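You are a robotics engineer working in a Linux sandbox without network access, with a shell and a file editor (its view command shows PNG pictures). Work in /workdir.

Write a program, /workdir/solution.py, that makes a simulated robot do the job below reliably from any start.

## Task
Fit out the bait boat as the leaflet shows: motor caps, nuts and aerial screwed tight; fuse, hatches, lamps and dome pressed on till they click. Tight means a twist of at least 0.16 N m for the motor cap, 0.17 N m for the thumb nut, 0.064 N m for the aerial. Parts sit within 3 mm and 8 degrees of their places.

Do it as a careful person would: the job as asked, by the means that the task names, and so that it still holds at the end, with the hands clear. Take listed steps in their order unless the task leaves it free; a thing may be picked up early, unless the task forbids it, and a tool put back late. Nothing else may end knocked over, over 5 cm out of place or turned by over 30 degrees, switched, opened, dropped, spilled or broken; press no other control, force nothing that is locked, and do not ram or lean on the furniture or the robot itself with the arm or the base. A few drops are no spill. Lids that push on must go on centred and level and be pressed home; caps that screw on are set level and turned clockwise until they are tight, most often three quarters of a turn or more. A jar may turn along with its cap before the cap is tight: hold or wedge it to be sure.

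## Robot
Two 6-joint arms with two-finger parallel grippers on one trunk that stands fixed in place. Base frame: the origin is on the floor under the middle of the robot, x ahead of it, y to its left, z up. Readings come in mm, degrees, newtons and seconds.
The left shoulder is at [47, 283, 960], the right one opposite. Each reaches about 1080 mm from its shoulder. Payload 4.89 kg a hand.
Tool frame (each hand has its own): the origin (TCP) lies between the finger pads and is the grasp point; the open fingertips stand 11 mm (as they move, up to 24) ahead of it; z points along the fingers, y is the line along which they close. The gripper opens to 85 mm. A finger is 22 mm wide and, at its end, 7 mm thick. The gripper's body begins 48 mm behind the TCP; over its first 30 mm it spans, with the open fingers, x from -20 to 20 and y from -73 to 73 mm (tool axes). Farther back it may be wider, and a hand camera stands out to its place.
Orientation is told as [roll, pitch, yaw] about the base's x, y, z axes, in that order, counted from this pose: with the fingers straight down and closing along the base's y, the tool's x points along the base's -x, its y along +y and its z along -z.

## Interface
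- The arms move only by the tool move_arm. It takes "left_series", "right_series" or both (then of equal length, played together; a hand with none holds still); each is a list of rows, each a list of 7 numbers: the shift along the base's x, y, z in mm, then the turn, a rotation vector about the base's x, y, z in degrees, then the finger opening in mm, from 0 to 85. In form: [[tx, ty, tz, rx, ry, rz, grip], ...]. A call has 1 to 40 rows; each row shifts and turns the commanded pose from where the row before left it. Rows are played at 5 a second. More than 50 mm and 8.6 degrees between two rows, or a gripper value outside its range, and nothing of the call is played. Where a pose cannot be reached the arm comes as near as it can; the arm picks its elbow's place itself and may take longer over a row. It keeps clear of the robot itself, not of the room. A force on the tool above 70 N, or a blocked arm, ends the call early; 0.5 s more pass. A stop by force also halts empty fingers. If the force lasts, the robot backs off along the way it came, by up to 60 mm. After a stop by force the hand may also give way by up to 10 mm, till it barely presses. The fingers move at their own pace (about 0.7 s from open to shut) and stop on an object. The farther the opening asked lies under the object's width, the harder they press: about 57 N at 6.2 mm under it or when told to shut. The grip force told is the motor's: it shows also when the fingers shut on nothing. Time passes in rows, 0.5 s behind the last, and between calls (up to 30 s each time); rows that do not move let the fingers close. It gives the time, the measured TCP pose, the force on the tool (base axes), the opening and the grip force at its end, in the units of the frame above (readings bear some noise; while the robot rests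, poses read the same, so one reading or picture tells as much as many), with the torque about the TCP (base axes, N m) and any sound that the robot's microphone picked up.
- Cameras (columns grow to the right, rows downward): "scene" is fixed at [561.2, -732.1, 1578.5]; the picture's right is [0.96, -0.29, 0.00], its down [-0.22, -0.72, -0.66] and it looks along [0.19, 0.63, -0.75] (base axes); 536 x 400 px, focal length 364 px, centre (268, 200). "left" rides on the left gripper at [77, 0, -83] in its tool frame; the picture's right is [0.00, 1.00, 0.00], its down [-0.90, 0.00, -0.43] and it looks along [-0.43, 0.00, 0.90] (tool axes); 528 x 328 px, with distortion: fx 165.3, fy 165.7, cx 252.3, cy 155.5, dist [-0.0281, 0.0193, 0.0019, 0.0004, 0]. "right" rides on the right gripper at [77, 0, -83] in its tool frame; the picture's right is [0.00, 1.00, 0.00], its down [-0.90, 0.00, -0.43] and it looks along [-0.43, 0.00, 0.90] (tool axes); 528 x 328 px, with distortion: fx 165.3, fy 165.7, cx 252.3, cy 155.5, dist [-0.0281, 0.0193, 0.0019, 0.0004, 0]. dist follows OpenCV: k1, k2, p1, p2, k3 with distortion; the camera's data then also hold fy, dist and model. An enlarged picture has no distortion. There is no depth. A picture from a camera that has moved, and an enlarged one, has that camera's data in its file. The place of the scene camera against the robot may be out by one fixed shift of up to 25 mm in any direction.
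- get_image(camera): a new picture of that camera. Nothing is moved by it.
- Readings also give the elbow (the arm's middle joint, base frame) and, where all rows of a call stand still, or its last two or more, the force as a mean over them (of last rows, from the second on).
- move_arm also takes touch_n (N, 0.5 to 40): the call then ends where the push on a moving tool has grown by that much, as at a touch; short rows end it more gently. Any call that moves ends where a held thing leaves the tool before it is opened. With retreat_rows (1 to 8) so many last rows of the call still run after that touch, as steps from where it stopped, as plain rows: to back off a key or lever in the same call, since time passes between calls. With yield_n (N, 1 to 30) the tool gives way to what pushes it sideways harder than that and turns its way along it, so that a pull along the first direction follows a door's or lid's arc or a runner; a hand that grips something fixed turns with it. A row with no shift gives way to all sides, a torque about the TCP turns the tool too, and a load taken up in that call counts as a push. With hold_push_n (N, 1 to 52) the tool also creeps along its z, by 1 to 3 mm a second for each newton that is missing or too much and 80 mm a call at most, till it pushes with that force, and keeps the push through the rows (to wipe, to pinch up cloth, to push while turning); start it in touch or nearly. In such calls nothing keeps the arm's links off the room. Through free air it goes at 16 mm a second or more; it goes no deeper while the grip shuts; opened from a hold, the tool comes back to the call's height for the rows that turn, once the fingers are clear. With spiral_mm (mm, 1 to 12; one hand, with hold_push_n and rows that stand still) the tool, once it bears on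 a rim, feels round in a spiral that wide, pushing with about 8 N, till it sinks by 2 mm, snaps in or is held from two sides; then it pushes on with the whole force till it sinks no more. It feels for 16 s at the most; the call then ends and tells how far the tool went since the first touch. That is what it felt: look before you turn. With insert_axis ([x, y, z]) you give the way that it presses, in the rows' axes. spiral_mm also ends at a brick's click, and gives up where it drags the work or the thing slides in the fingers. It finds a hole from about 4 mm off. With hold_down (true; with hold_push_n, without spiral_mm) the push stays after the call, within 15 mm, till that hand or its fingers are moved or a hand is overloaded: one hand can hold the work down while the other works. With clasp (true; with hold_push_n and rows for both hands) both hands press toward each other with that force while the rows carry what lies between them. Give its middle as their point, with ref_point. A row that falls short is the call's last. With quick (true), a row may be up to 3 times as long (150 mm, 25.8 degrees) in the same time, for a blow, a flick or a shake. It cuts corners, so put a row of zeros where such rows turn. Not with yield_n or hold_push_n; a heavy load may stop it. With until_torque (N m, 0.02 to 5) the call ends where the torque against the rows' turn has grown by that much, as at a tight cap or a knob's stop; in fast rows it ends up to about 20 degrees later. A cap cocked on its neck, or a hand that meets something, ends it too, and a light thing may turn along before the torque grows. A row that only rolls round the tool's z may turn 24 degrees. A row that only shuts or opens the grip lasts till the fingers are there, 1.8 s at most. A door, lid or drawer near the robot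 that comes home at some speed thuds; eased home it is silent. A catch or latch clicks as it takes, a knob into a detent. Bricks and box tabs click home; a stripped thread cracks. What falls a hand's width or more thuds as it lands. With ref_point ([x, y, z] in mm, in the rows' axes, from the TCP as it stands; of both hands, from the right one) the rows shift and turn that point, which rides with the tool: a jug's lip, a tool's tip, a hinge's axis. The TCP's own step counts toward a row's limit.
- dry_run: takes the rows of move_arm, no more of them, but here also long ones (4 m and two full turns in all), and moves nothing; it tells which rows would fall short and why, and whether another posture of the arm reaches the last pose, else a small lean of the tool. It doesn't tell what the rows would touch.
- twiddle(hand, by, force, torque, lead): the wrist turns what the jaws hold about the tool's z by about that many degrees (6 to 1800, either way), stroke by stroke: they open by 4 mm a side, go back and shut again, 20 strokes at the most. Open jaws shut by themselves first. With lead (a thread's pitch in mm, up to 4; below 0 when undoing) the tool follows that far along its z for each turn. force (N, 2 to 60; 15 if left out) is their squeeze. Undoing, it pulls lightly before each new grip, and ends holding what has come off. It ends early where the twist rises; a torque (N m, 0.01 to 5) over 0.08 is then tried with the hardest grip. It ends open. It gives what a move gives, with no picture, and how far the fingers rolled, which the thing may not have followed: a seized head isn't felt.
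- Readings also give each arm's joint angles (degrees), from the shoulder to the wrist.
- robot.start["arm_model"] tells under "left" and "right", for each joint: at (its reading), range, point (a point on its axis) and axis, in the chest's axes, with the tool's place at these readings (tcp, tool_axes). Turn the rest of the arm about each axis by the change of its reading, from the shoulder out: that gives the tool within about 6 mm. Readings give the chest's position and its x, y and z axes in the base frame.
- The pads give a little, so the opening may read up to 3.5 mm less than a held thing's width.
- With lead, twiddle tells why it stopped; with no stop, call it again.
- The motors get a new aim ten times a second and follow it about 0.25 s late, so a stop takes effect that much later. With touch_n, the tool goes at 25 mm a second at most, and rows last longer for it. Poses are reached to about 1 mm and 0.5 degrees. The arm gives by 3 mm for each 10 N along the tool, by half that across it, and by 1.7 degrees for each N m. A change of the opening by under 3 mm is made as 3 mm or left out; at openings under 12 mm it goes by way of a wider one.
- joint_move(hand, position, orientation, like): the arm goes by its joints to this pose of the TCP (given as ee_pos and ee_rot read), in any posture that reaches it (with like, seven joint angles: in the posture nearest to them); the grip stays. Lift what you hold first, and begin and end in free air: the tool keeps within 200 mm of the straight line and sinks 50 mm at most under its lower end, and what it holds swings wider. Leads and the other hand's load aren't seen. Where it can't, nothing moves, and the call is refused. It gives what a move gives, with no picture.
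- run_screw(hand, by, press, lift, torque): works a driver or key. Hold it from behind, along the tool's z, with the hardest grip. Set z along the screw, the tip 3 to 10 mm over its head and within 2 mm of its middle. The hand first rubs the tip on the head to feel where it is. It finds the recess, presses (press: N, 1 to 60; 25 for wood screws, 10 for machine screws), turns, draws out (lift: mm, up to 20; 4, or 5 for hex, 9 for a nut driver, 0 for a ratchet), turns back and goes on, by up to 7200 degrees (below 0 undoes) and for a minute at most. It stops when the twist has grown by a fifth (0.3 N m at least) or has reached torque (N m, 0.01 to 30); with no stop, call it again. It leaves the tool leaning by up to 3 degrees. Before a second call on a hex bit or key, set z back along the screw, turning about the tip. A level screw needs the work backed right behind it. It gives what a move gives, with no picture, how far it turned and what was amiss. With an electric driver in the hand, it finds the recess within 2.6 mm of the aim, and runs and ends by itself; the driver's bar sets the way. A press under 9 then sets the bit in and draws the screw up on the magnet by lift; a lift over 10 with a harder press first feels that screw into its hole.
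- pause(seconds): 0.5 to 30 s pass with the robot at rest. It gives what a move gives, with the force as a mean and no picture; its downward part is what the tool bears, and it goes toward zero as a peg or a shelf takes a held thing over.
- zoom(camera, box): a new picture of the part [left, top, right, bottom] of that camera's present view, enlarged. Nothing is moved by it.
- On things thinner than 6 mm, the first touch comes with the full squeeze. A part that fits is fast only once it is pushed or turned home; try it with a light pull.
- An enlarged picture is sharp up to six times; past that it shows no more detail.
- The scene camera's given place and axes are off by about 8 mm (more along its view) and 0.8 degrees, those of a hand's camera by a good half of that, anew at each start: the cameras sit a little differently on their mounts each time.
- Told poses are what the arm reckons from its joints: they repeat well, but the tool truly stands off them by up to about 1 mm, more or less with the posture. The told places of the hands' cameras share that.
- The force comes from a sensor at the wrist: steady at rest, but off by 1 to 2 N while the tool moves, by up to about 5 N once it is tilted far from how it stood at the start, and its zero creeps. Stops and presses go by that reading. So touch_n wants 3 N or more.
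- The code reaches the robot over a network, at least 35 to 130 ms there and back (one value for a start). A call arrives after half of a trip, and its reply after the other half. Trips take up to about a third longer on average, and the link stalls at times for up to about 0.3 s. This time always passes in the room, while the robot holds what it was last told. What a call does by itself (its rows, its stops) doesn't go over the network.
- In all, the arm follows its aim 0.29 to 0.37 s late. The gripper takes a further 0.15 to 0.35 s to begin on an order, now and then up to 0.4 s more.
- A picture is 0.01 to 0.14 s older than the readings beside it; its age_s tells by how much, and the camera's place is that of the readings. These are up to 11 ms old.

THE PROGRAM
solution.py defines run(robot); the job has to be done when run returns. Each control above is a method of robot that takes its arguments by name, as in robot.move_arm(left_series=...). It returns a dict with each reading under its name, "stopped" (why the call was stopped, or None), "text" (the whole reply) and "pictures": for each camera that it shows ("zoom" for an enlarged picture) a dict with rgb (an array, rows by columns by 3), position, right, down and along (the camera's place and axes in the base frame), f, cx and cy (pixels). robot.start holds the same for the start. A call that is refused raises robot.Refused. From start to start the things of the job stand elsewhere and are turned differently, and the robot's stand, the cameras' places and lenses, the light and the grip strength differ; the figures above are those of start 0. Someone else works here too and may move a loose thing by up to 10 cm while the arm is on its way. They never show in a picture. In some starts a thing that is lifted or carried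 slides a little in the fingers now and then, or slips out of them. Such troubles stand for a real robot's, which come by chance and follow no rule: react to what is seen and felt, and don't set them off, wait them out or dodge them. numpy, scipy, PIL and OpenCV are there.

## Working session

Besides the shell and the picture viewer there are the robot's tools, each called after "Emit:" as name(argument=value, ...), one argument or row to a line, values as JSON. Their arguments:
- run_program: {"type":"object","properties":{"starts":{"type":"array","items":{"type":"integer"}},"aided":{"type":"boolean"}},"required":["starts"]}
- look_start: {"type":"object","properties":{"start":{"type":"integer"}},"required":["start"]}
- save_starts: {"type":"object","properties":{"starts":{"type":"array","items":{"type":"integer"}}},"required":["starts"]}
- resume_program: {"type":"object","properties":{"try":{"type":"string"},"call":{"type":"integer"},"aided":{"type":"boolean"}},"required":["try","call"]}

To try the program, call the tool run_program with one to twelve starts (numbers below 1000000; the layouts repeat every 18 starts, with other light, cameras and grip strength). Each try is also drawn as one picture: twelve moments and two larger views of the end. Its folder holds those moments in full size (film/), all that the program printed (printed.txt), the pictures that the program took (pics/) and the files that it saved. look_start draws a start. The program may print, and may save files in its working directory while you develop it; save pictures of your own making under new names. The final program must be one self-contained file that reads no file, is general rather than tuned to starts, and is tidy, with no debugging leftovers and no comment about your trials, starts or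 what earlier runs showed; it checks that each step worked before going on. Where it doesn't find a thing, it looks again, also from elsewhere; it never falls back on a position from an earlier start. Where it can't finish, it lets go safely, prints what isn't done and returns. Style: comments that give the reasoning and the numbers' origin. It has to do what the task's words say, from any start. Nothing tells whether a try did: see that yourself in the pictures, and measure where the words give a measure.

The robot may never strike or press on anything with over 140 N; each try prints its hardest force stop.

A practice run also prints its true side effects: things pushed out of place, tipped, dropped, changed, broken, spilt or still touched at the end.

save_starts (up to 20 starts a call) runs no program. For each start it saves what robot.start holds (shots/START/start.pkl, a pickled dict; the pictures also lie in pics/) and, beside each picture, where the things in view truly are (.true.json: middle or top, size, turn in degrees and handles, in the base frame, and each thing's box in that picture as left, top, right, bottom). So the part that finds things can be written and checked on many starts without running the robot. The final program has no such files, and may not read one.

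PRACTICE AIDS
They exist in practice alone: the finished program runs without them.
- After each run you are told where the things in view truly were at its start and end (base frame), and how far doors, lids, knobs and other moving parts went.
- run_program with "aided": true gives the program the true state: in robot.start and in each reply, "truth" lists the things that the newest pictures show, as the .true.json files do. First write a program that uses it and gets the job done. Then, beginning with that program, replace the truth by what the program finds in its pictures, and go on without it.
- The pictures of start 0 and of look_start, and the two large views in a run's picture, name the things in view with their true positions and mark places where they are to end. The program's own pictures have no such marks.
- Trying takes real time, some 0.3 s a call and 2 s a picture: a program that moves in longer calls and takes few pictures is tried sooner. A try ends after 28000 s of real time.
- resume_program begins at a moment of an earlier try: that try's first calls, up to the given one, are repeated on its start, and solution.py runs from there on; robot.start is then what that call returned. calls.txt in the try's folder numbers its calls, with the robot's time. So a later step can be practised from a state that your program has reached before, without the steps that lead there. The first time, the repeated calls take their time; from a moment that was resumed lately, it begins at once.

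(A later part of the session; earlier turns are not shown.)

```bash
cd /workdir; cat src/g_work.py
```

```text
# ----------------------------------------------------------------------------------------------
# Getting about and looking.  One arm works at a time; the other waits beside the robot.
# ----------------------------------------------------------------------------------------------
FIRST_LOOK = np.array([760.0, 0.0, 830.0])  # straight ahead, a deck's height over a usual bench
# Views for the left hand, mirrored for the right: (target from the hull's middle, distance, yaw, slant).
# The hull is seen from three sides, which tells the camera's errors from the hull's own place.
HULL_VIEWS = [((0, 0, 0), 360, -80, 20), ((0, 0, 0), 360, -165, -10), ((0, 0, 0), 360, 70, 15)]
BENCH_VIEWS = [((-110, 330, -DECK_HEIGHT), 410, 0, 5), ((150, 330, -DECK_HEIGHT), 410, -165, 5)]


class Lookout:
    def __init__(self, robot):
        self.hands = {name: Hand(robot, name) for name in SIDE}
        self.hand = self.hands["left"]
        self.bench = Bench(pose(FIRST_LOOK))
        self.carried = None
        self.goal = self.hand.aim  # of the last travel
        self.sought = list(KIT)  # the kinds that no search has failed to find yet
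        self.lowest = FIRST_LOOK[2] + 200  # over the leaflet's stand, while its place is unknown

    def use(self, name):
        if name != self.hand.name:
            self.travel(self.hand.park)
            self.hand = self.hands[name]
        return self.hand

    def raised(self, goal, relief, room=12):
        """The goal, raised till the hand has that much room under it."""
        hand = self.hand
        for _ in range(5):
            short = room - relief.headroom(hand.name, goal[None], hand.points)
            if short <= 0:
                break
            goal = drawn_in(hand.name, shifted(goal, (short + 1) * UP)[None])[0]
        return goal

    def travel(self, goal):
        """Straight up, across at the lowest height that clears everything, and straight down."""
        hand, relief, points = self.hand, Relief(self.bench, but=self.carried), self.hand.points
        ends, self.goal = (hand.aim, goal), goal
        for height in max(T[2, 3] for T in ends) + np.arange(0, 400, 15):
            up, over = (shifted(T, (height - T[2, 3]) * UP) for T in ends)
            if relief.headroom(hand.name, np.array(hand.line(up, up) + hand.line(up, over, 15, 4)), points) > 10:
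                break
        else:
            raise Trouble("there is no free way for the arm")
        way = []
        for A, B in ((hand.aim, up), (up, over), (over, goal)):
            if np.abs(B - A).max() > 0.01:
                way += hand.line(A, B)
                way.append(way[-1])  # a row at rest, lest the lagging arm cut the corner
        if not hand.play(way):
            raise Trouble(f"the arm was stopped on its way ({hand.reply['stopped']})")

    def view(self, target, distance, yaw, slant):
        """A picture of the target from about there, or None if that is out of reach."""
        tool = viewpoint(self.hand.name, target, distance, yaw, slant, self.lowest)
        if tool is not None:
            self.travel(self.raised(tool, Relief(self.bench)))
            view = self.hand.picture(AHEAD)
            return view if view.wood is not None else None

    def views(self, wishes):
        side = SIDE[self.hand.name]
        taken = [self.view(self.bench.hull.pose[:3, 3] + (x, side * y, z), distance, side * yaw, slant)
                 for (x, y, z), distance, yaw, slant in wishes]
        return [view for view in taken if view]

    def find_hull(self):
        for name, x, y in [("left", 0, 0), ("left", 0, 300), ("right", 0, -300), ("right", 100, 0)]:
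            self.use(name)
            view = self.view(FIRST_LOOK + (x, y, 0), 380, -80 * SIDE[name], 15)
            score, T = guess_hull(view, FIRST_LOOK + (x, y, 0), FIRST_LOOK[2]) if view else (0, None)
            note("hull guess", round(score, 2), T if T is None else T[:3, 3])  #D
            if score > 0.4:
                self.bench.move_hull(T)
                return view
        raise Trouble("the hull is nowhere to be seen")

    def calibrate(self, views, pads):
        """Find how the camera really sits on the hand, together with the hull's pose."""
        hand, hull = self.hand, self.bench.hull.pose

        def scene(x):
            mount, T = pose(x[:3], x[3:6]), hull @ pose(x[6:9], (0, 0, x[9]))
            return [(view, HULL.solids, inv(view.told @ mount) @ T, ()) for view in views]

        def with_pads(x):
            tool = inv(pads.told @ pose(x[:3], x[3:6])) @ pads.tool
            return scene(x) + [(pads, fingers_as_seen(pads.opening), tool, ())]

        spread = np.array([5, 5, 8, 0.7, 0.7, 0.7, 8, 8, 2, 4])  # the mount's tolerances, then the guess's
        chance, best, share = np.random.default_rng(0), np.zeros(10), 0
        for attempt in range(12):
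            x, good = fit(scene, spread, best + chance.normal(0, 0.7 * spread) * (attempt > 0),
                          (14, 10, 7, 5, 3, 2, 2))
            if good > share:
                best, share = x, good
            if share > 0.88:
                break
        if share < 0.7:
            raise Trouble("the hull's outline doesn't fit the pictures")
        x, _ = fit(with_pads, spread, best, (6, 4, 3, 2, 2))
        note("calibrated", hand.name, attempt, round(share, 2), best, x)  #D
        hand.mount = pose(x[:3], x[3:6])
        self.bench.move_hull(hull @ pose(x[6:9], (0, 0, x[9])))
        self.bench.level = self.bench.hull.pose[2, 3] - DECK_HEIGHT
        for view in views:
            hand.place_camera(view)

    def survey(self):
        for self.hand in reversed(self.hands.values()):
            self.hand.rise(max(self.lowest + 40 - self.hand.aim[2, 3], 0))
            if self.hand.name != "left":
                self.travel(self.hand.park)
        self.find_hull()
        bench, views = self.bench, []
        for name in sorted(SIDE, key=lambda name: name != self.hand.name):
            hand = self.use(name)
            own = self.views(BENCH_VIEWS[:1])
            pads = hand.picture(AT_PADS)
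            own += self.views(HULL_VIEWS + BENCH_VIEWS[1:])
            self.calibrate(own, pads)
            views += own
        guess = guess_leaflet(views, bench.hull.pose, bench.level)
        bench.things.append(Thing(LEAFLET, bench.settle(views, LEAFLET, guess, (10, 10, 0, 0, 0, 3), method=fit)[0]))
        self.lowest = bench.level + 90
        bench.search(views, fallen=False)
        self.look_for(KIT, bench.hull.pose[:3, 3], fallen=False)

    def look_for(self, kinds, near, fallen, turn=0):
        """Look from place to place, the nearest first, till none of these kinds is missing."""
        bench = self.bench
        hull = bench.hull.pose[:3, 3] * (1, 1, 0) + bench.level * UP
        spots = [hull + (x, y, 0) for x in (-170, 170) for y in (-470, -160, 160, 470)]
        spots.sort(key=lambda spot: np.linalg.norm(spot - near) + 400 * (spot[1] * SIDE[self.hand.name] < 0))
        for spot in ([near * (1, 1, 0) + bench.level * UP] if fallen else []) + spots:
            if not any(bench.missing(kind) for kind in kinds):
                return
            note("looking for", [kind.name for kind in kinds if bench.missing(kind)], "at", spot)  #D
            if abs(spot[1]) > 250:
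                self.use("left" if spot[1] > 0 else "right")
            view = self.view(spot, 330, turn + (0 if spot[0] < hull[0] else 180), 8)
            if view:
                bench.review(view)
                for doubt in bench.search([view], fallen):
                    if any(bench.missing(kind) for kind in kinds):
                        note("looking closely at", doubt)  #D
                        more = [self.view(doubt, 250, turn + yaw, 22) for yaw in (-120, 0, 120)]
                        bench.search([view, *filter(None, more)], fallen, closely=True)
        self.sought = [kind for kind in self.sought if not bench.missing(kind)]

    def look_at(self, thing, tool):
        """Open the hand over the tool pose, or near there where the camera has a free view from above."""
        hand, relief = self.hand, Relief(self.bench)
        hand.asked = 85

        def choices():
            yield shifted(tool, 65 * UP)
            for turn in (0, 60, -60, 120, -120, 180):
                yield viewpoint(hand.name, thing.middle, 190, heading(-tool[:3, 0]) + turn, 15)

        best = (np.inf, hand.aim)
        for look in choices():
            if look is not None and Posture(hand.name, look[None]).reaches(0)[0]:
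                look = self.raised(look, relief)
                eye = (look @ CAMERA_IN_TOOL)[:3, 3]
                flaw = 1 - self.bench.unhidden(eye, thing) + (lean(unit(eye - thing.middle)) > 42)
                best = min(best, (flaw, look), key=first)
                if flaw < 0.1:
                    break
        self.travel(best[1])
        return hand.picture(hand.box_round(apply(thing.pose, thing.kind.points), 45))

    def locate_hull(self, views):
        if not self.bench.locate_hull(views):
            raise Trouble("the hull isn't where it was seen")


# ----------------------------------------------------------------------------------------------
# Fitting the parts.
# ----------------------------------------------------------------------------------------------
TIPPING = 130  # a hard push ahead of this X is too far beyond the front chock, and lifts the stern
STERN = (-137, 0, 0)  # bare deck between the aft stud and the white lamp's post


class Fitter(Lookout):
    dropped = False  # whether the present step's part has fallen

    def fit_part(self, steps):
        """The first of these steps of the leaflet.  After any trouble it goes on from what is seen then."""
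        kind, seat = steps[0][0], pose(steps[0][1])
        thing, troubled = None, False
        self.bench.shunned, self.dropped = [], False
        for attempt in range(14):
            try:
                if troubled:
                    self.recover(seat)
                    troubled = False
                if kind in (MOTOR, BATTERY) and thing is None and attempt < 3:
                    self.clear_the_sides(steps)
                if thing is None or thing.seat is None:
                    thing, move = self.choose(kind, seat)
                    self.make(move, thing, seat)
                if thing.seat is not None:
                    return self.fasten(thing)
            except Trouble as trouble:
                print(f"{kind.name}: {trouble}")
                note("TROUBLE", kind.name, trouble)  #D
                self.bench.shunned.append((self.hand.name, self.goal))
                troubled = True
        raise Impasse(f"the {kind.name} could not be fitted")

    def make(self, move, thing, seat):
        if move.bite is None:
            self.slide(thing, move)
        elif not self.pick(thing, move, seat):
            thing.seat, thing.fast = seat, thing.kind.clicks
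        elif move.to_seat:
            self.place(thing, inv(self.bench.hull.pose) @ move.target)
        else:
            self.set_down(move.target)

    def clear_the_sides(self, steps):
        """Motor caps and hatches raise the hull's sides, so what they would hem in is moved away first."""
        for k, (kind, at) in enumerate(steps):
            for thing in self.bench.loose(kind):
                for _ in range(3):
                    if thing not in self.bench.things or not (move := way_out(self.bench, thing, pose(at), steps[:k])):
                        break
                    note("WAY OUT", kind.name, move.hand, round(move.cost, 1), "slide" * (move.bite is None), thing.middle, move.target[:3, 3])  #D
                    self.make(move, thing, pose(at))

    def choose(self, kind, seat):
        bench = self.bench
        for turn in (0, 60, -60):
            if not bench.loose(kind):
                self.look_for([kind], bench.hull.pose[:3, 3], True, turn)
        if not bench.loose(kind):
            raise Impasse(f"the {kind.name} is nowhere to be seen")
        # One that was set on this seat, but badly, is in the way of any other.
        things = [thing for thing in bench.loose(kind) if self.is_at(thing, seat, 40)] or bench.loose(kind)
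        moves = [(thing, Planner(bench, thing, seat).best(self.hand.name)) for thing in things]
        moves = [(thing, move) for thing, move in moves if move]
        if not moves:
            view = self.view(things[0].middle, 260, 75 * len(bench.shunned), 8)
            if view:
                bench.review(view, things[0])
            raise Trouble("no grip reaches it")
        thing, move = min(moves, key=lambda pair: pair[1].cost + (pair[1].hand != self.hand.name))
        note("MOVE", kind.name, move.hand, "cost", round(move.cost, 1), "to seat" if move.to_seat else "to bench",  #D
             "lean", round(lean(-move.pick[:3, 2])), move.bite and round(lean(-(move.target @ move.bite.tool)[:3, 2])), thing.middle)  #D
        return thing, move

    def is_at(self, thing, seat, within):
        return np.linalg.norm(apply(self.bench.hull.pose @ seat, thing.kind.middle) - thing.middle) < within

    def recover(self, seat):
        """Get the fingers free and clear, and find again whatever is lost."""
        hand, bench, thing = self.hand, self.bench, self.carried
        try:
            if hand.load:
                self.set_down(thing.pose)
        except Trouble:
            if hand.load:
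                raise
        near, fell, self.carried = hand.pose[:3, 3], self.carried is not None, None
        if fell:
            bench.forget(thing)
            bench.last_up[thing.kind] = (hand.pose @ hand.held)[2, :3]
            self.dropped = True
        hand.grip(hand.opening + 6)
        if near[2] < bench.level + 260:
            hand.rise(50)
        if not bench.hull_seen:
            view = self.find_hull()
            bench.locate_hull([view], (10, 10, 1, 0.3, 0.3, 3))
            bench.review(view)
        home = shifted(bench.hull.pose @ seat, thing.kind.proud * UP) if fell else None
        if fell and np.linalg.norm(near[:2] - home[:2, 3]) < 60:  # it may have fallen onto its seat
            views = [view for yaw in (-90, 0) if (view := self.view(home[:3, 3], 240, yaw * SIDE[hand.name], 15))]
            T, share = bench.settle(views, thing.kind, home, (2, 2, 3, 4, 4, 0 if thing.kind.is_round else 3))
            note("on its seat?", (T - home)[:3, 3], round(share, 2))  #D
            if share > 0.75:
                bench.things.append(Thing(thing.kind, shifted(home, (T - home)[:3, 3])))
        self.look_for(self.sought, near, fallen=True)

    def come_down(self, tool, width, thing):
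        """Lower the open fingers round the thing, as wide as there is room for, ready to stop at a touch."""
        hand = self.hand
        opening = (Relief(self.bench, but=thing).widest(hand.name, tool, width, (24, 16, 9, 5))
                   or Relief(self.bench, but=thing, snug=True).widest(hand.name, tool, width, [5]))
        if opening is None:
< truncated lines 296-348 >
...      self.carried = thing
        hand.load, hand.width = thing.kind, hand.opening
        # The pads square and centre it, but along them it stays where it lay.
        missed = (inv(hand.pose) @ thing.pose - inv(move.bite.tool))[:3, 3]
        hand.taken = hand.held = shifted(inv(move.bite.tool), missed * (1, 0, 1))
        if (thing.kind.clicks or thing.kind.tight) and self.is_at(thing, seat, 8):
            if not hand.go(shifted(hand.aim, 12 * UP), 3, touch_n=8):
                hand.push(2)
                self.release()
                return False
        return True

    def gauge_load(self, views):
        """Measure how the part lies in the fingers.  Mostly it is where it was taken, but it may have slid
        along the pads or turned between them.  Returns the share of its outline that is seen there."""
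        hand = self.hand
        middle = apply(hand.taken, hand.load.middle)

        def scene(x):
            held = nudged(hand.taken, middle, x)
            return [(view, hand.load.solids, inv(view.camera) @ view.tool @ held, view.in_the_way[:1])
                    for view in views]

        best, share = None, -1
        for spread in [(0.7, 0.6, 0.7, 0.4, 0.7, 0.4), (3, 0.6, 4, 1, 5, 1), (9, 0.6, 7, 1, 12, 1)]:
            x, good = seek(scene, spread)
            note("load", x, round(good, 2))  #D
            if good > share + 0.09:
                best, share = x, max(good, 0.5)
            if share > 0.82:
                break
        hand.held = nudged(hand.taken, middle, best)
        for view in views:
            hand.place_camera(view)
        return share

    def turn_over(self):
        """Take it that the load has been the other way up all along."""
        hand, thing = self.hand, self.carried
        thing.pose, hand.taken, hand.held = (T @ hand.load.turned_over for T in (thing.pose, hand.taken, hand.held))

    def look_at_load(self, target):
        """A wide picture, and a close one of the load's end near the camera with the place where it is to go."""
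        hand = self.hand
        ahead = apply(hand.held, hand.load.points)[:, 0]
        near_end = hand.load.points[ahead > ahead.max() - 110]
        box = hand.box_round(np.vstack([apply(hand.pose @ hand.held, near_end), apply(target, near_end)]), 25)
        views = [hand.picture(WIDE), hand.picture(box)]
        share = self.gauge_load(views)
        if self.dropped and share < 0.75:
            self.turn_over()
            if self.gauge_load(views) > share + 0.2:
                raise Trouble("it has landed the other way up")
            self.turn_over()
            self.gauge_load(views)
        return views

    def carry_over(self, target, clear):
        """Bring the load over the target pose, that far above the highest thing that it has to pass."""
        hand, relief = self.hand, Relief(self.bench, but=self.carried)
        entry = max(-relief.gap(apply(target, hand.load.skin), relief.mid), 0)
        self.travel(drawn_in(hand.name, shifted(target @ inv(hand.held), (entry + clear) * UP)[None])[0])
        return entry

    def set_down(self, target):
        hand, thing = self.hand, self.carried
        entry = self.carry_over(target, 30)
        self.look_at_load(target)
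        goal = target @ inv(hand.held)
        hand.feel_down(goal, entry + 15, -6, 5)
        note("set down", (hand.pose - goal)[:3, 3], hand.reply["stopped"])  #D
        thing.pose = target
        self.release(back_out=Relief(self.bench).room(hand.name, hand.pose[None], hand.width + 9)[0] < -8)

    def release(self, back_out=False):
        """Let go and rise; fingers that reach under the thing first back out along themselves."""
        hand = self.hand
        opening = Relief(self.bench, but=self.carried).widest(hand.name, shifted(hand.pose, 3 * UP), hand.width, [9])
        self.bench.last_up[hand.load] = (hand.pose @ hand.held)[2, :3]
        hand.load = self.carried = None
        hand.grip(opening or hand.width + 5)
        if back_out:
            hand.go(hand.aim @ pose((0, 0, -30)), 10, touch_n=10)
        hand.rise(45)

    def swing_onto_studs(self, goal):
        """The camera can't see the handle's far foot, so a foot may land on its stud's tip.  A light push tips
        the other foot onto its own stud, and the torque tells which is which.  Swung round that stud in a loop
        of 4 mm to either side, the foot finds its own; a hard push would twist the bar between the pads."""
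        hand, unloaded = self.hand, self.hand.reading("torque")
        if hand.height_over(goal) < 3:
            return
        hand.push(6)
        for _ in range(3):
            note("swing", (hand.pose - goal)[:3, 3], turn_between(goal, hand.pose), hand.reading("force"), hand.reading("torque") - unloaded)  #D
            if hand.height_over(goal) < 1:
                break
            handle = hand.pose @ hand.held
            to_caught = handle[:3, 0] * np.sign(np.cross(handle[:3, 0], UP) @ (hand.reading("torque") - unloaded))
            loop = [np.r_[np.cos(a) * to_caught, 0, 0, np.degrees(2 * np.sin(a) / STUD)]
                    for a in np.linspace(0, 2 * np.pi, 21)]
            hand.push(6, [nudged(hand.aim, handle[:3, 3] - STUD * to_caught, x) for x in loop] + [hand.aim] * 4)
        hand.push(2)
        note("swung", (hand.pose - goal)[:3, 3], turn_between(goal, hand.pose), hand.reading("force"))  #D

    def place(self, thing, seat):
        """Put the load on its seat, which is given in the hull's frame, and press on it if it clicks."""
        hand, bench, kind = self.hand, self.bench, thing.kind
        # Caught on a post or a coaming it stands 2.5 mm too high at least; on a well's rim, far more.
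        # Beside its thread it comes down too far.
        lowest, highest = kind.proud - 4 if kind.tight else -6, kind.proud + 2.5 if kind.proud else 6
        for attempt in range(3):
            entry = self.carry_over(bench.hull.pose @ seat, 22)
            if not bench.locate_hull(self.look_at_load(bench.hull.pose @ seat)):  # the hand may hide the deck
                self.locate_hull(self.views(HULL_VIEWS[:1]))
                self.carry_over(bench.hull.pose @ seat, 22)
            goal = bench.hull.pose @ seat @ inv(hand.held)
            if not Posture(hand.name, goal[None]).spare[0] > 0.5:
                raise Trouble("its seat is out of reach with this grip")
            hand.go(shifted(goal, (entry + 8) * UP), 8)
            hand.clicked = False
            hand.feel_down(goal, entry + 6, -8, 9)
            note("touched", (hand.pose - goal)[:3, 3], turn_between(goal, hand.pose), "entry", round(entry, 1),  #D
                 hand.reading("force"), bool(hand.reply["stopped"]))  #D
            if kind is HANDLE:
                self.swing_onto_studs(goal)
            elif hand.height_over(goal) > kind.proud + 1.5:  # a push lets it slide off a chamfer
                hand.push(14)
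                note("nudged", (hand.pose - goal)[:3, 3], hand.reading("force"))  #D
                if attempt and hand.height_over(goal) > highest:  # a last resort, as it may drag the hull
                    hand.push(12, spiral_mm=3)
                    note("spiral", (hand.pose - goal)[:3, 3], hand.remarks)  #D
                hand.push(2)
            if lowest < hand.height_over(goal) <= highest:
                break
        else:
            if self.dropped and hand.height_over(goal) > 12:  # then it must have landed the other way up
                self.turn_over()
            raise Trouble("it doesn't go onto its seat")
        if kind.clicks and seat[0, 3] < TIPPING:  # a leaning hand also pushes sideways, and would shift the hull
            hand.press_till_click([16] if lean(-goal[:3, 2]) > 20 else [18, 34, 50])
        thing.seat, thing.pose = seat, bench.hull.pose @ seat
        thing.fast, thing.turned = kind.clicks and hand.clicked, 0.0
        self.release()

    def inspect(self, thing, proud):
        """See that the part stands on its seat, that far over its home.  In doubt, look from a second side
        too, and at last feel for its top."""
        hand, bench, kind = self.hand, self.bench, thing.kind
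        views = []
        for turn in (0, 100):
            roll = Posture(hand.name, hand.aim[None]).roll[0]
            views.append(self.look_at(thing, hand.aim @ rz(np.copysign(turn, roll))))
            self.locate_hull(views)
            home = shifted(bench.hull.pose @ thing.seat, proud * UP)
            T, share = bench.settle(views, kind, home, (1.5, 1.5, 2, 2, 2, 0 if kind.is_round else 1.5), thing)
            off = apply(T, kind.middle) - apply(home, kind.middle)
            note("on seat", kind.name, off, turn_between(home, T), round(share, 2))  #D
            if share > 0.55 and np.hypot(*off[:2]) < 2.8 and off[2] < 2.5 and np.linalg.norm(turn_between(home, T)) < 6:
                return
        height = self.touch_down(self.best_press(apply(home, kind.top)))
        self.hand.rise(30)
        if abs(height) > 2.2:
            thing.seat, thing.pose, thing.fast = None, T, False
            if share < 0.55:
                bench.forget(thing)
            raise Trouble("it doesn't sit on its seat as it should")

    def fasten(self, thing):
        kind = thing.kind
        if thing.fast:
            return
        self.inspect(thing, max(kind.proud - kind.lead * thing.turned / 360, 0))
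        if kind.clicks:
            thing.fast = self.press_on_top(thing)
        elif kind.tight:
            thing.fast = self.screw(thing)
        else:
            return
        if not thing.fast:
            thing.seat = None
            raise Trouble("it doesn't click" if kind.clicks else "it doesn't come tight")

    def best_press(self, point):
        """Take the hand that reaches the point best.  Returns its pose with the shut fingers on the point."""
        choices = {name: pressing_pose(self.bench, name, point) for name in SIDE}
        hand = self.use(min(SIDE, key=lambda name: choices[name][0] + (name != self.hand.name)))
        return choices[hand.name][1]

    def touch_down(self, tool):
        """Come down with shut fingers.  Returns how far over the tool pose they touched."""
        hand = self.hand
        hand.grip(0)
        over = self.raised(tool, Relief(self.bench), 20)
        self.travel(over)
        hand.feel_down(tool, over[2, 3] - tool[2, 3], -8, 5)
        note("touch down", hand.name, (hand.pose - tool)[:3, 3], round(lean(-tool[:3, 2])), hand.reading("force"))  #D
        return hand.height_over(tool)

    def press_at(self, tool):
        hand = self.hand
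        hand.clicked = False
        if abs(self.touch_down(tool)) < 6:
            hand.press_till_click([20, 32, 44, 52, 52])
        hand.rise(30)
        return hand.clicked

    def press_on_top(self, thing):
        """Press the part home with shut fingers; at the bow, the other hand holds the stern down meanwhile.
        Returns whether it clicked."""
        bench = self.bench
        top, stern = apply(thing.pose, thing.kind.top) + thing.kind.proud * UP, apply(bench.hull.pose, STERN)
        if thing.seat[0, 3] < TIPPING:
            return self.press_at(self.best_press(top))
        holder, presser = (self.hands[name] for name in sorted(SIDE, key=lambda name: SIDE[name] * (top - stern)[1]))
        press = pressing_pose(bench, presser.name, top, stern)[1]
        if self.hand is presser:
            self.travel(self.raised(press, Relief(bench), 40))
        try:
            self.hand = holder
            if abs(self.touch_down(pressing_pose(bench, holder.name, stern, top)[1])) < 6:
                holder.push(30, hold_down=True)
            note("holding", holder.pose[:3, 3], holder.reading("force"))  #D
            self.hand = presser
            return self.press_at(press)
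        finally:
            self.hand = holder
            if holder.reading("force")[2] > 10:
                holder.push(2)
            holder.rise(30)
            self.use(presser.name)

    def screw(self, thing):
        """Run the part down in quick strokes, then tighten it slowly.  Returns whether it came tight."""
        kind, bench = thing.kind, self.bench
        cost, name, tool, width, stroke = screw_grip(bench, thing, self.hand.name)
        note("screw grip", name, stroke, round(cost, 1), heading(tool[:3, 1]).round())  #D
        if not np.isfinite(cost):
            raise Trouble("no hand has room to turn it")
        if name != self.hand.name:
            before = bench.hull.pose
            self.use(name)
            self.locate_hull([self.look_at(thing, tool)])
            tool = bench.hull.pose @ inv(before) @ tool
        hand, thread = self.hand, 360 * kind.proud / kind.lead
        self.come_down(tool, width, thing)
        unloaded, tight = hand.reading("force"), False
        for _ in range(int((1.5 * thread + 720) / stroke)):
            hand.roll_back(tool, width, shut=True)
            f0, t0 = hand.reading("force") - unloaded, hand.reading("torque")  #D
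            if abs(hand.opening - width) > 3:
                raise Trouble("the fingers didn't close on it as they should")
            free = hand.play(hand.rolls(hand.aim, stroke), until_torque=0.03 + 0.4 * kind.tight)
            thing.turned += hand.rolled_from(tool)
            note("stroke", round(thing.turned), hand.opening, (hand.pose - tool)[:3, 3], f0, hand.reading("force") - unloaded, t0[2], hand.reading("torque"), hand.remarks)  #D
            # A side force shows that the tool is off the thread's axis; the arm gives 0.15 mm for each newton.
            tool = shifted(tool, (hand.reading("force") - unloaded) * (0.1, 0.1, 0))
            if not free or thing.turned > 1.1 * thread:
                hand.roll_back(tool, width, shut=False)
                tight = hand.tighten(min(stroke, 60), 1.7 * kind.tight, kind.lead)
                if tight:
                    break
        hand.grip(width + 9)
        hand.rise(45)
        if tight and thing.turned < 0.6 * thread:
            self.inspect(thing, -0.5)
        return tight

    def withdraw(self):
        """Set down what is still held on whatever is under it, and take the hand clear."""
        hand = self.hand
        with contextlib.suppress(Trouble):
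            if hand.load:
                hand.feel_down(hand.pose, 0, -300, 5)
                self.release()
        with contextlib.suppress(Trouble):
            self.travel(hand.park)


def run(robot):
    fitter = Fitter(robot)
    left = list(STEPS)
    left = dev_steps(robot, left)  #D
    try:
        fitter.survey()
        note("survey", [(thing.kind.name, thing.middle.round().tolist()) for thing in fitter.bench.things])  #D
        while left:
            fitter.fit_part(left)
            left.pop(0)
        print("The boat is fitted out.")
    except Exception as reason:  # whatever it is, the hand must still let go safely
        print(f"Stopped: {reason}.  Not fitted: {', '.join(kind.name for kind, _ in left)}.")
    fitter.withdraw()
```

```bash
cd /workdir; sed -n 290,352p src/g_work.py; cat src/f_hand.py
```

```text
    def come_down(self, tool, width, thing):
        """Lower the open fingers round the thing, as wide as there is room for, ready to stop at a touch."""
        hand = self.hand
        opening = (Relief(self.bench, but=thing).widest(hand.name, tool, width, (24, 16, 9, 5))
                   or Relief(self.bench, but=thing, snug=True).widest(hand.name, tool, width, [5]))
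        if opening is None:
            raise Trouble("the fingers have no room there")
        hand.grip(opening)
        over = self.raised(tool, Relief(self.bench))
        self.travel(over)
        hand.feel_down(tool, over[2, 3] - tool[2, 3], 0, 6)
        if hand.height_over(tool) > 3:
            raise Trouble("the fingers met something on their way down")
        hand.aim = hand.pose
        hand.play([tool])
        note("came down", (hand.pose - tool)[:3, 3], opening, hand.reading("force"), hand.reply["stopped"])  #D

    def approach(self, thing, move):
        """Look at the thing from close by.  Returns the move's tool pose, corrected by what is seen."""
        self.use(move.hand)
        before = thing.pose
        self.bench.review(self.look_at(thing, move.pick), thing)
        if thing not in self.bench.things:
            raise Trouble("it isn't where it was seen")
        note("seen", thing.middle, (thing.pose - before)[:3, 3], turn_between(before, thing.pose)[2].round(1))  #D
        return thing.pose @ inv(before) @ move.pick

    def slide(self, thing, move):
        """Draw the thing along under the shut fingertips, which hold better on it than it does on the bench."""
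        tool, hand = self.approach(thing, move), self.hand
        if Relief(self.bench, but=thing, snug=True).room(hand.name, tool[None], 0)[0] < -3:
            raise Trouble("the fingers have no room there")
        if not -5.5 < self.touch_down(tool) < 4:
            raise Trouble("the fingertips didn't come onto its top")
        # Aimed 2.5 mm into its top, the springy arm bears on it with about 5 N.
        start, way = shifted(hand.pose, -2.5 * UP), (move.target - thing.pose)[:3, 3]
        hand.play([start] * 2)
        note("bearing", hand.pose[:3, 3], hand.reading("force"))  #D
        hand.go(shifted(start, way), 8, touch_n=18)
        note("slid", hand.pose[:3, 3], hand.reading("force"), hand.reply["stopped"])  #D
        thing.pose = shifted(thing.pose, (hand.pose - start)[:3, 3] * (1, 1, 0))
        hand.rise(45)
        self.approach(thing, move._replace(pick=shifted(hand.aim, -45 * UP)))

    def pick(self, thing, move, seat):
        """Take the thing.  Returns False if it stands on the seat and withstands a light pull."""
        self.come_down(self.approach(thing, move), move.bite.width, thing)
        hand = self.hand
        # Moved meanwhile along itself, a long thing would still be between the pads, but by its end.
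        is_long = np.ptp(apply(inv(move.bite.tool), thing.kind.points)[:, 0]) > 60
        if is_long and len(self.bench.shunned) < 3 and self.bench.has_moved(hand.picture(WIDE), thing):
            self.bench.forget(thing)
            raise Trouble("it isn't where it was seen")
        hand.grip(0)
        note("gripped", hand.opening, "for", move.bite.width, hand.reading("force"))  #D
        if not -4.5 < hand.opening - move.bite.width < 2.5 + 3 * (move.bite.cost >= 5):
            hand.grip(max(hand.opening, move.bite.width) + 9)
            raise Trouble("the fingers didn't close on it as they should")
        self.carried = thing
        hand.load, hand.width = thing.kind, hand.opening
        # The pads square and centre it, but along them it stays where it lay.
        missed = (inv(hand.pose) @ thing.pose - inv(move.bite.tool))[:3, 3]
        hand.taken = hand.held = shifted(inv(move.bite.tool), missed * (1, 0, 1))


# ----------------------------------------------------------------------------------------------
# One arm with its gripper and camera.
# ----------------------------------------------------------------------------------------------
FOCAL, CENTRE, FRAME = 165.0, np.array([252.0, 155.0]), np.array([528, 328])  # of the hand cameras
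AHEAD = (102, 0, 402, 186)  # the part of their view that the fingers leave free
AT_PADS = (150, 140, 370, 277)
WIDE = (52, 0, 452, 248)


class Trouble(Exception):
    """A step went wrong; it is begun again from a new look."""


class Impasse(Exception):
    """The job can't go on."""


class Hand:
    def __init__(self, robot, name):
        self.robot, self.name = robot, name
        self.reply = robot.start
        self.aim = self.pose  # the commanded pose, which rows count from
        self.asked = min(self.opening, 85.0)
        self.mount = np.eye(4)  # from the told pose of the camera to its true one
        self.wood = None
        self.load, self.width = None, None  # the kind in the fingers, and their opening
        self.taken, self.held = None, None  # its pose in the tool's frame as it was taken, and as last seen
        self.clicked = False
        self.park = pose(PARK * (1, SIDE[name], 1)) @ FINGERS_DOWN

    def reading(self, name):
        return np.array(self.reply[f"{self.name}_{name}"], float)

    @property
    def pose(self):
        roll, pitch, yaw = self.reading("ee_rot")
        return pose(self.reading("ee_pos")) @ rz(yaw) @ ry(pitch) @ rx(roll) @ FINGERS_DOWN

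    @property
    def opening(self):
        return float(self.reading("grip_width"))

    @property
    def points(self):
        load = [apply(self.held, self.load.skin)] if self.load else []
        return np.vstack([*hand_points(round(self.opening)), *load])

    def height_over(self, tool):
        return self.pose[2, 3] - tool[2, 3]

    def call(self, control, **arguments):
        try:
            return getattr(self.robot, control)(**arguments)
        except self.robot.Refused as refusal:
            raise Trouble(f"{control} was refused ({refusal})") from refusal

    def act(self, control, **arguments):
        self.reply = reply = self.call(control, **arguments)
        self.remarks = [ln for ln in reply["text"].splitlines() if not ln.startswith(("time", "left_", "right_", "chest", "left joints", "right joints"))]  #D
        dev_clock(reply)  #D
        sounds = " ".join(line for line in reply["text"].splitlines() if line.startswith("heard"))
        if sounds: note("   ", sounds)  #D
        self.clicked |= "snap" in sounds or "click" in sounds

    def check_load(self):
        if self.load and ("left the tool" in (self.reply["stopped"] or "") or self.opening < self.width - 4.5):
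            name, self.load = self.load.name, None
            raise Trouble(f"the {name} slipped out of the fingers")

    def play(self, poses, grips=None, **options):
        """Go through these poses.  Returns whether the last one was reached."""
        for k in range(0, len(poses), 40):
            part = list(poses[k:k + 40])
            rows = [[*map(float, B[:3, 3] - A[:3, 3]), *map(float, turn_between(A, B)), float(grip)]
                    for A, B, grip in zip([self.aim] + part, part, grips or [self.asked] * 40)]
            self.act("move_arm", **{self.name + "_series": rows}, **options)
            cut_short = bool(self.reply["stopped"]) or "out of reach" in self.reply["text"]
            # A stop or a push leaves the commanded pose elsewhere; count from where the tool is.
            astray = np.linalg.norm((self.pose - part[-1])[:3, 3]) > 2
            self.aim = self.pose if cut_short or astray or "hold_push_n" in options else part[-1]
            self.check_load()
            if cut_short:
                return False
        return True

    def line(self, A, B, stride=42.0, swing=8.0):
        """Poses from A to B, about stride mm and swing degrees apart, drawn in where the arm is too short."""
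        rolls = Posture(self.name, np.array([A, B])).roll
        turn = abs(rolls[1] - rolls[0]) + np.degrees(np.arccos(min(A[:3, 2] @ B[:3, 2], 1)))
        steps = int(max(np.linalg.norm(B[:3, 3] - A[:3, 3]) / stride, turn / swing)) + 1
        for more in range(60):
            poses = list(drawn_in(self.name, np.array([A, *blend(self.name, A, B, steps + more)])))
            if all(np.linalg.norm(turn_between(P, Q)) < 1.05 * swing and np.linalg.norm((Q - P)[:3, 3]) < stride + 3
                   for P, Q in zip(poses, poses[1:])):
                break
        return poses[1:]

    def go(self, goal, stride=42.0, **options):
        return self.play(self.line(self.aim, goal, stride), **options)

    def rise(self, by):
        return self.go(shifted(self.aim, by * UP))

    def feel_down(self, goal, start, end, touch):
        """Come down the vertical through the goal, from start to end mm over it, till a touch.

        The arm keeps its small offset from the commanded pose on such a way, so counting from
        the measured pose takes that offset out.  Returns whether it touched.
        """
        self.aim = self.pose
        heights = np.linspace(start, end, int((start - end) / 3.5) + 2)
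        down = drawn_in(self.name, np.array([shifted(goal, z * UP) for z in heights[1:]]), spare=2)
        return not self.play([*self.line(self.aim, shifted(goal, start * UP), 5), *down], touch_n=touch)

    def push(self, force, poses=None, **options):
        """Press straight down with that force, at rest or on a way through the poses.  The arm gives twice as
        much along the tool as across it, so a leaning tool is driven partly along itself."""
        along = self.pose[:3, 2]
        axis = unit(along * -along[2] - UP)
        self.play(poses or [self.aim] * 6, hold_push_n=force, insert_axis=list(map(float, axis)), **options)

    def press_till_click(self, forces):
        """Press harder and harder till there is a click, then ease off gently."""
        for force in forces:
            if not self.clicked:
                self.push(force)
                note("pushed", force, self.pose[:3, 3], self.reading("force"), self.reply["stopped"])  #D
        self.push(2)
        note("eased", self.pose[:3, 3], self.reading("force"))  #D

    @staticmethod
    def rolls(start, by):
        """Rows that only roll round the tool's z, which may be 24 degrees long."""
        steps = int(abs(by) / 23) + 1
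        return [start @ rz(by * k / steps) for k in range(1, steps + 1)]

    def rolled_from(self, start):
        return heading((inv(start) @ self.aim)[:3, 0])

    def roll_back(self, start, width, shut):
        """Open by 4 mm a side and roll back to the start.  If asked, shut there with about 25 N and bear
        down with 2 N, so that the thread's first turn catches."""
        angle = self.rolled_from(start)
        way = [self.aim, start @ rz(angle), *self.rolls(start @ rz(angle), -angle)]
        grips = [width + 8] * len(way) + [width - 2] * 2 * shut
        self.asked = grips[-1]
        if not self.play(way + [start, shifted(start, -0.7 * UP)] * shut, grips):
            raise Trouble("the fingers met something between two strokes")

    def tighten(self, stroke, torque, lead):
        """A slow stroke on what stands between the open fingers.  Returns whether the twist rose to the torque."""
        self.act("twiddle", hand=self.name, by=stroke, force=25, torque=torque, lead=lead)
        self.aim, self.asked = self.pose, min(self.opening, 85.0)
        note("twiddle", self.pose[:3, 3], self.reading("force"), self.reading("torque"), self.remarks)  #D
        return "rose to the torque" in (self.reply["stopped"] or "")

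    def grip(self, opening):
        self.asked = float(np.clip(opening, 0, 85))
        self.play([self.aim])

    def box_round(self, points, margin=14):
        """The part of the camera's view that holds these points."""
        seen = apply(inv(self.pose @ CAMERA_IN_TOOL @ self.mount), points)
        pixels = CENTRE + FOCAL * seen[:, :2] / np.maximum(seen[:, 2:], 20)
        size = FRAME * np.clip(((np.ptp(pixels, axis=0) + 2 * margin) / FRAME).max(), 1 / 6, 0.8)
        corner = np.clip((pixels.min(0) + pixels.max(0) - size) / 2, 0, FRAME - size)
        return (*corner, *(corner + size))

    def picture(self, box):
        reply = self.call("zoom", camera=self.name, box=[int(round(b)) for b in box])
        self.truth = reply.get("truth")  #D
        data = reply["pictures"]["zoom"]
        view = View(data["rgb"].astype(np.float32), None, data["f"], np.array([data["cx"], data["cy"]]) - 0.5)
        view.told = pose(data["position"])
        view.told[:3, :3] = Rotation.from_matrix(np.c_[data["right"], data["down"], data["along"]]).as_matrix()
        view.tool, view.opening = self.pose, round(self.opening, 1)
        wood = wood_colour(view.rgb)
        view.wood = self.wood = self.wood if wood is None else wood
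        self.place_camera(view)
        keep(self, view)  #D
        return view

    def place_camera(self, view):
        view.camera = view.told @ self.mount
        tool = inv(view.camera) @ view.tool
        view.in_the_way = [(fingers_as_seen(view.opening), tool)]
        if self.load:
            view.in_the_way.append((self.load.solids, tool @ self.held))
```

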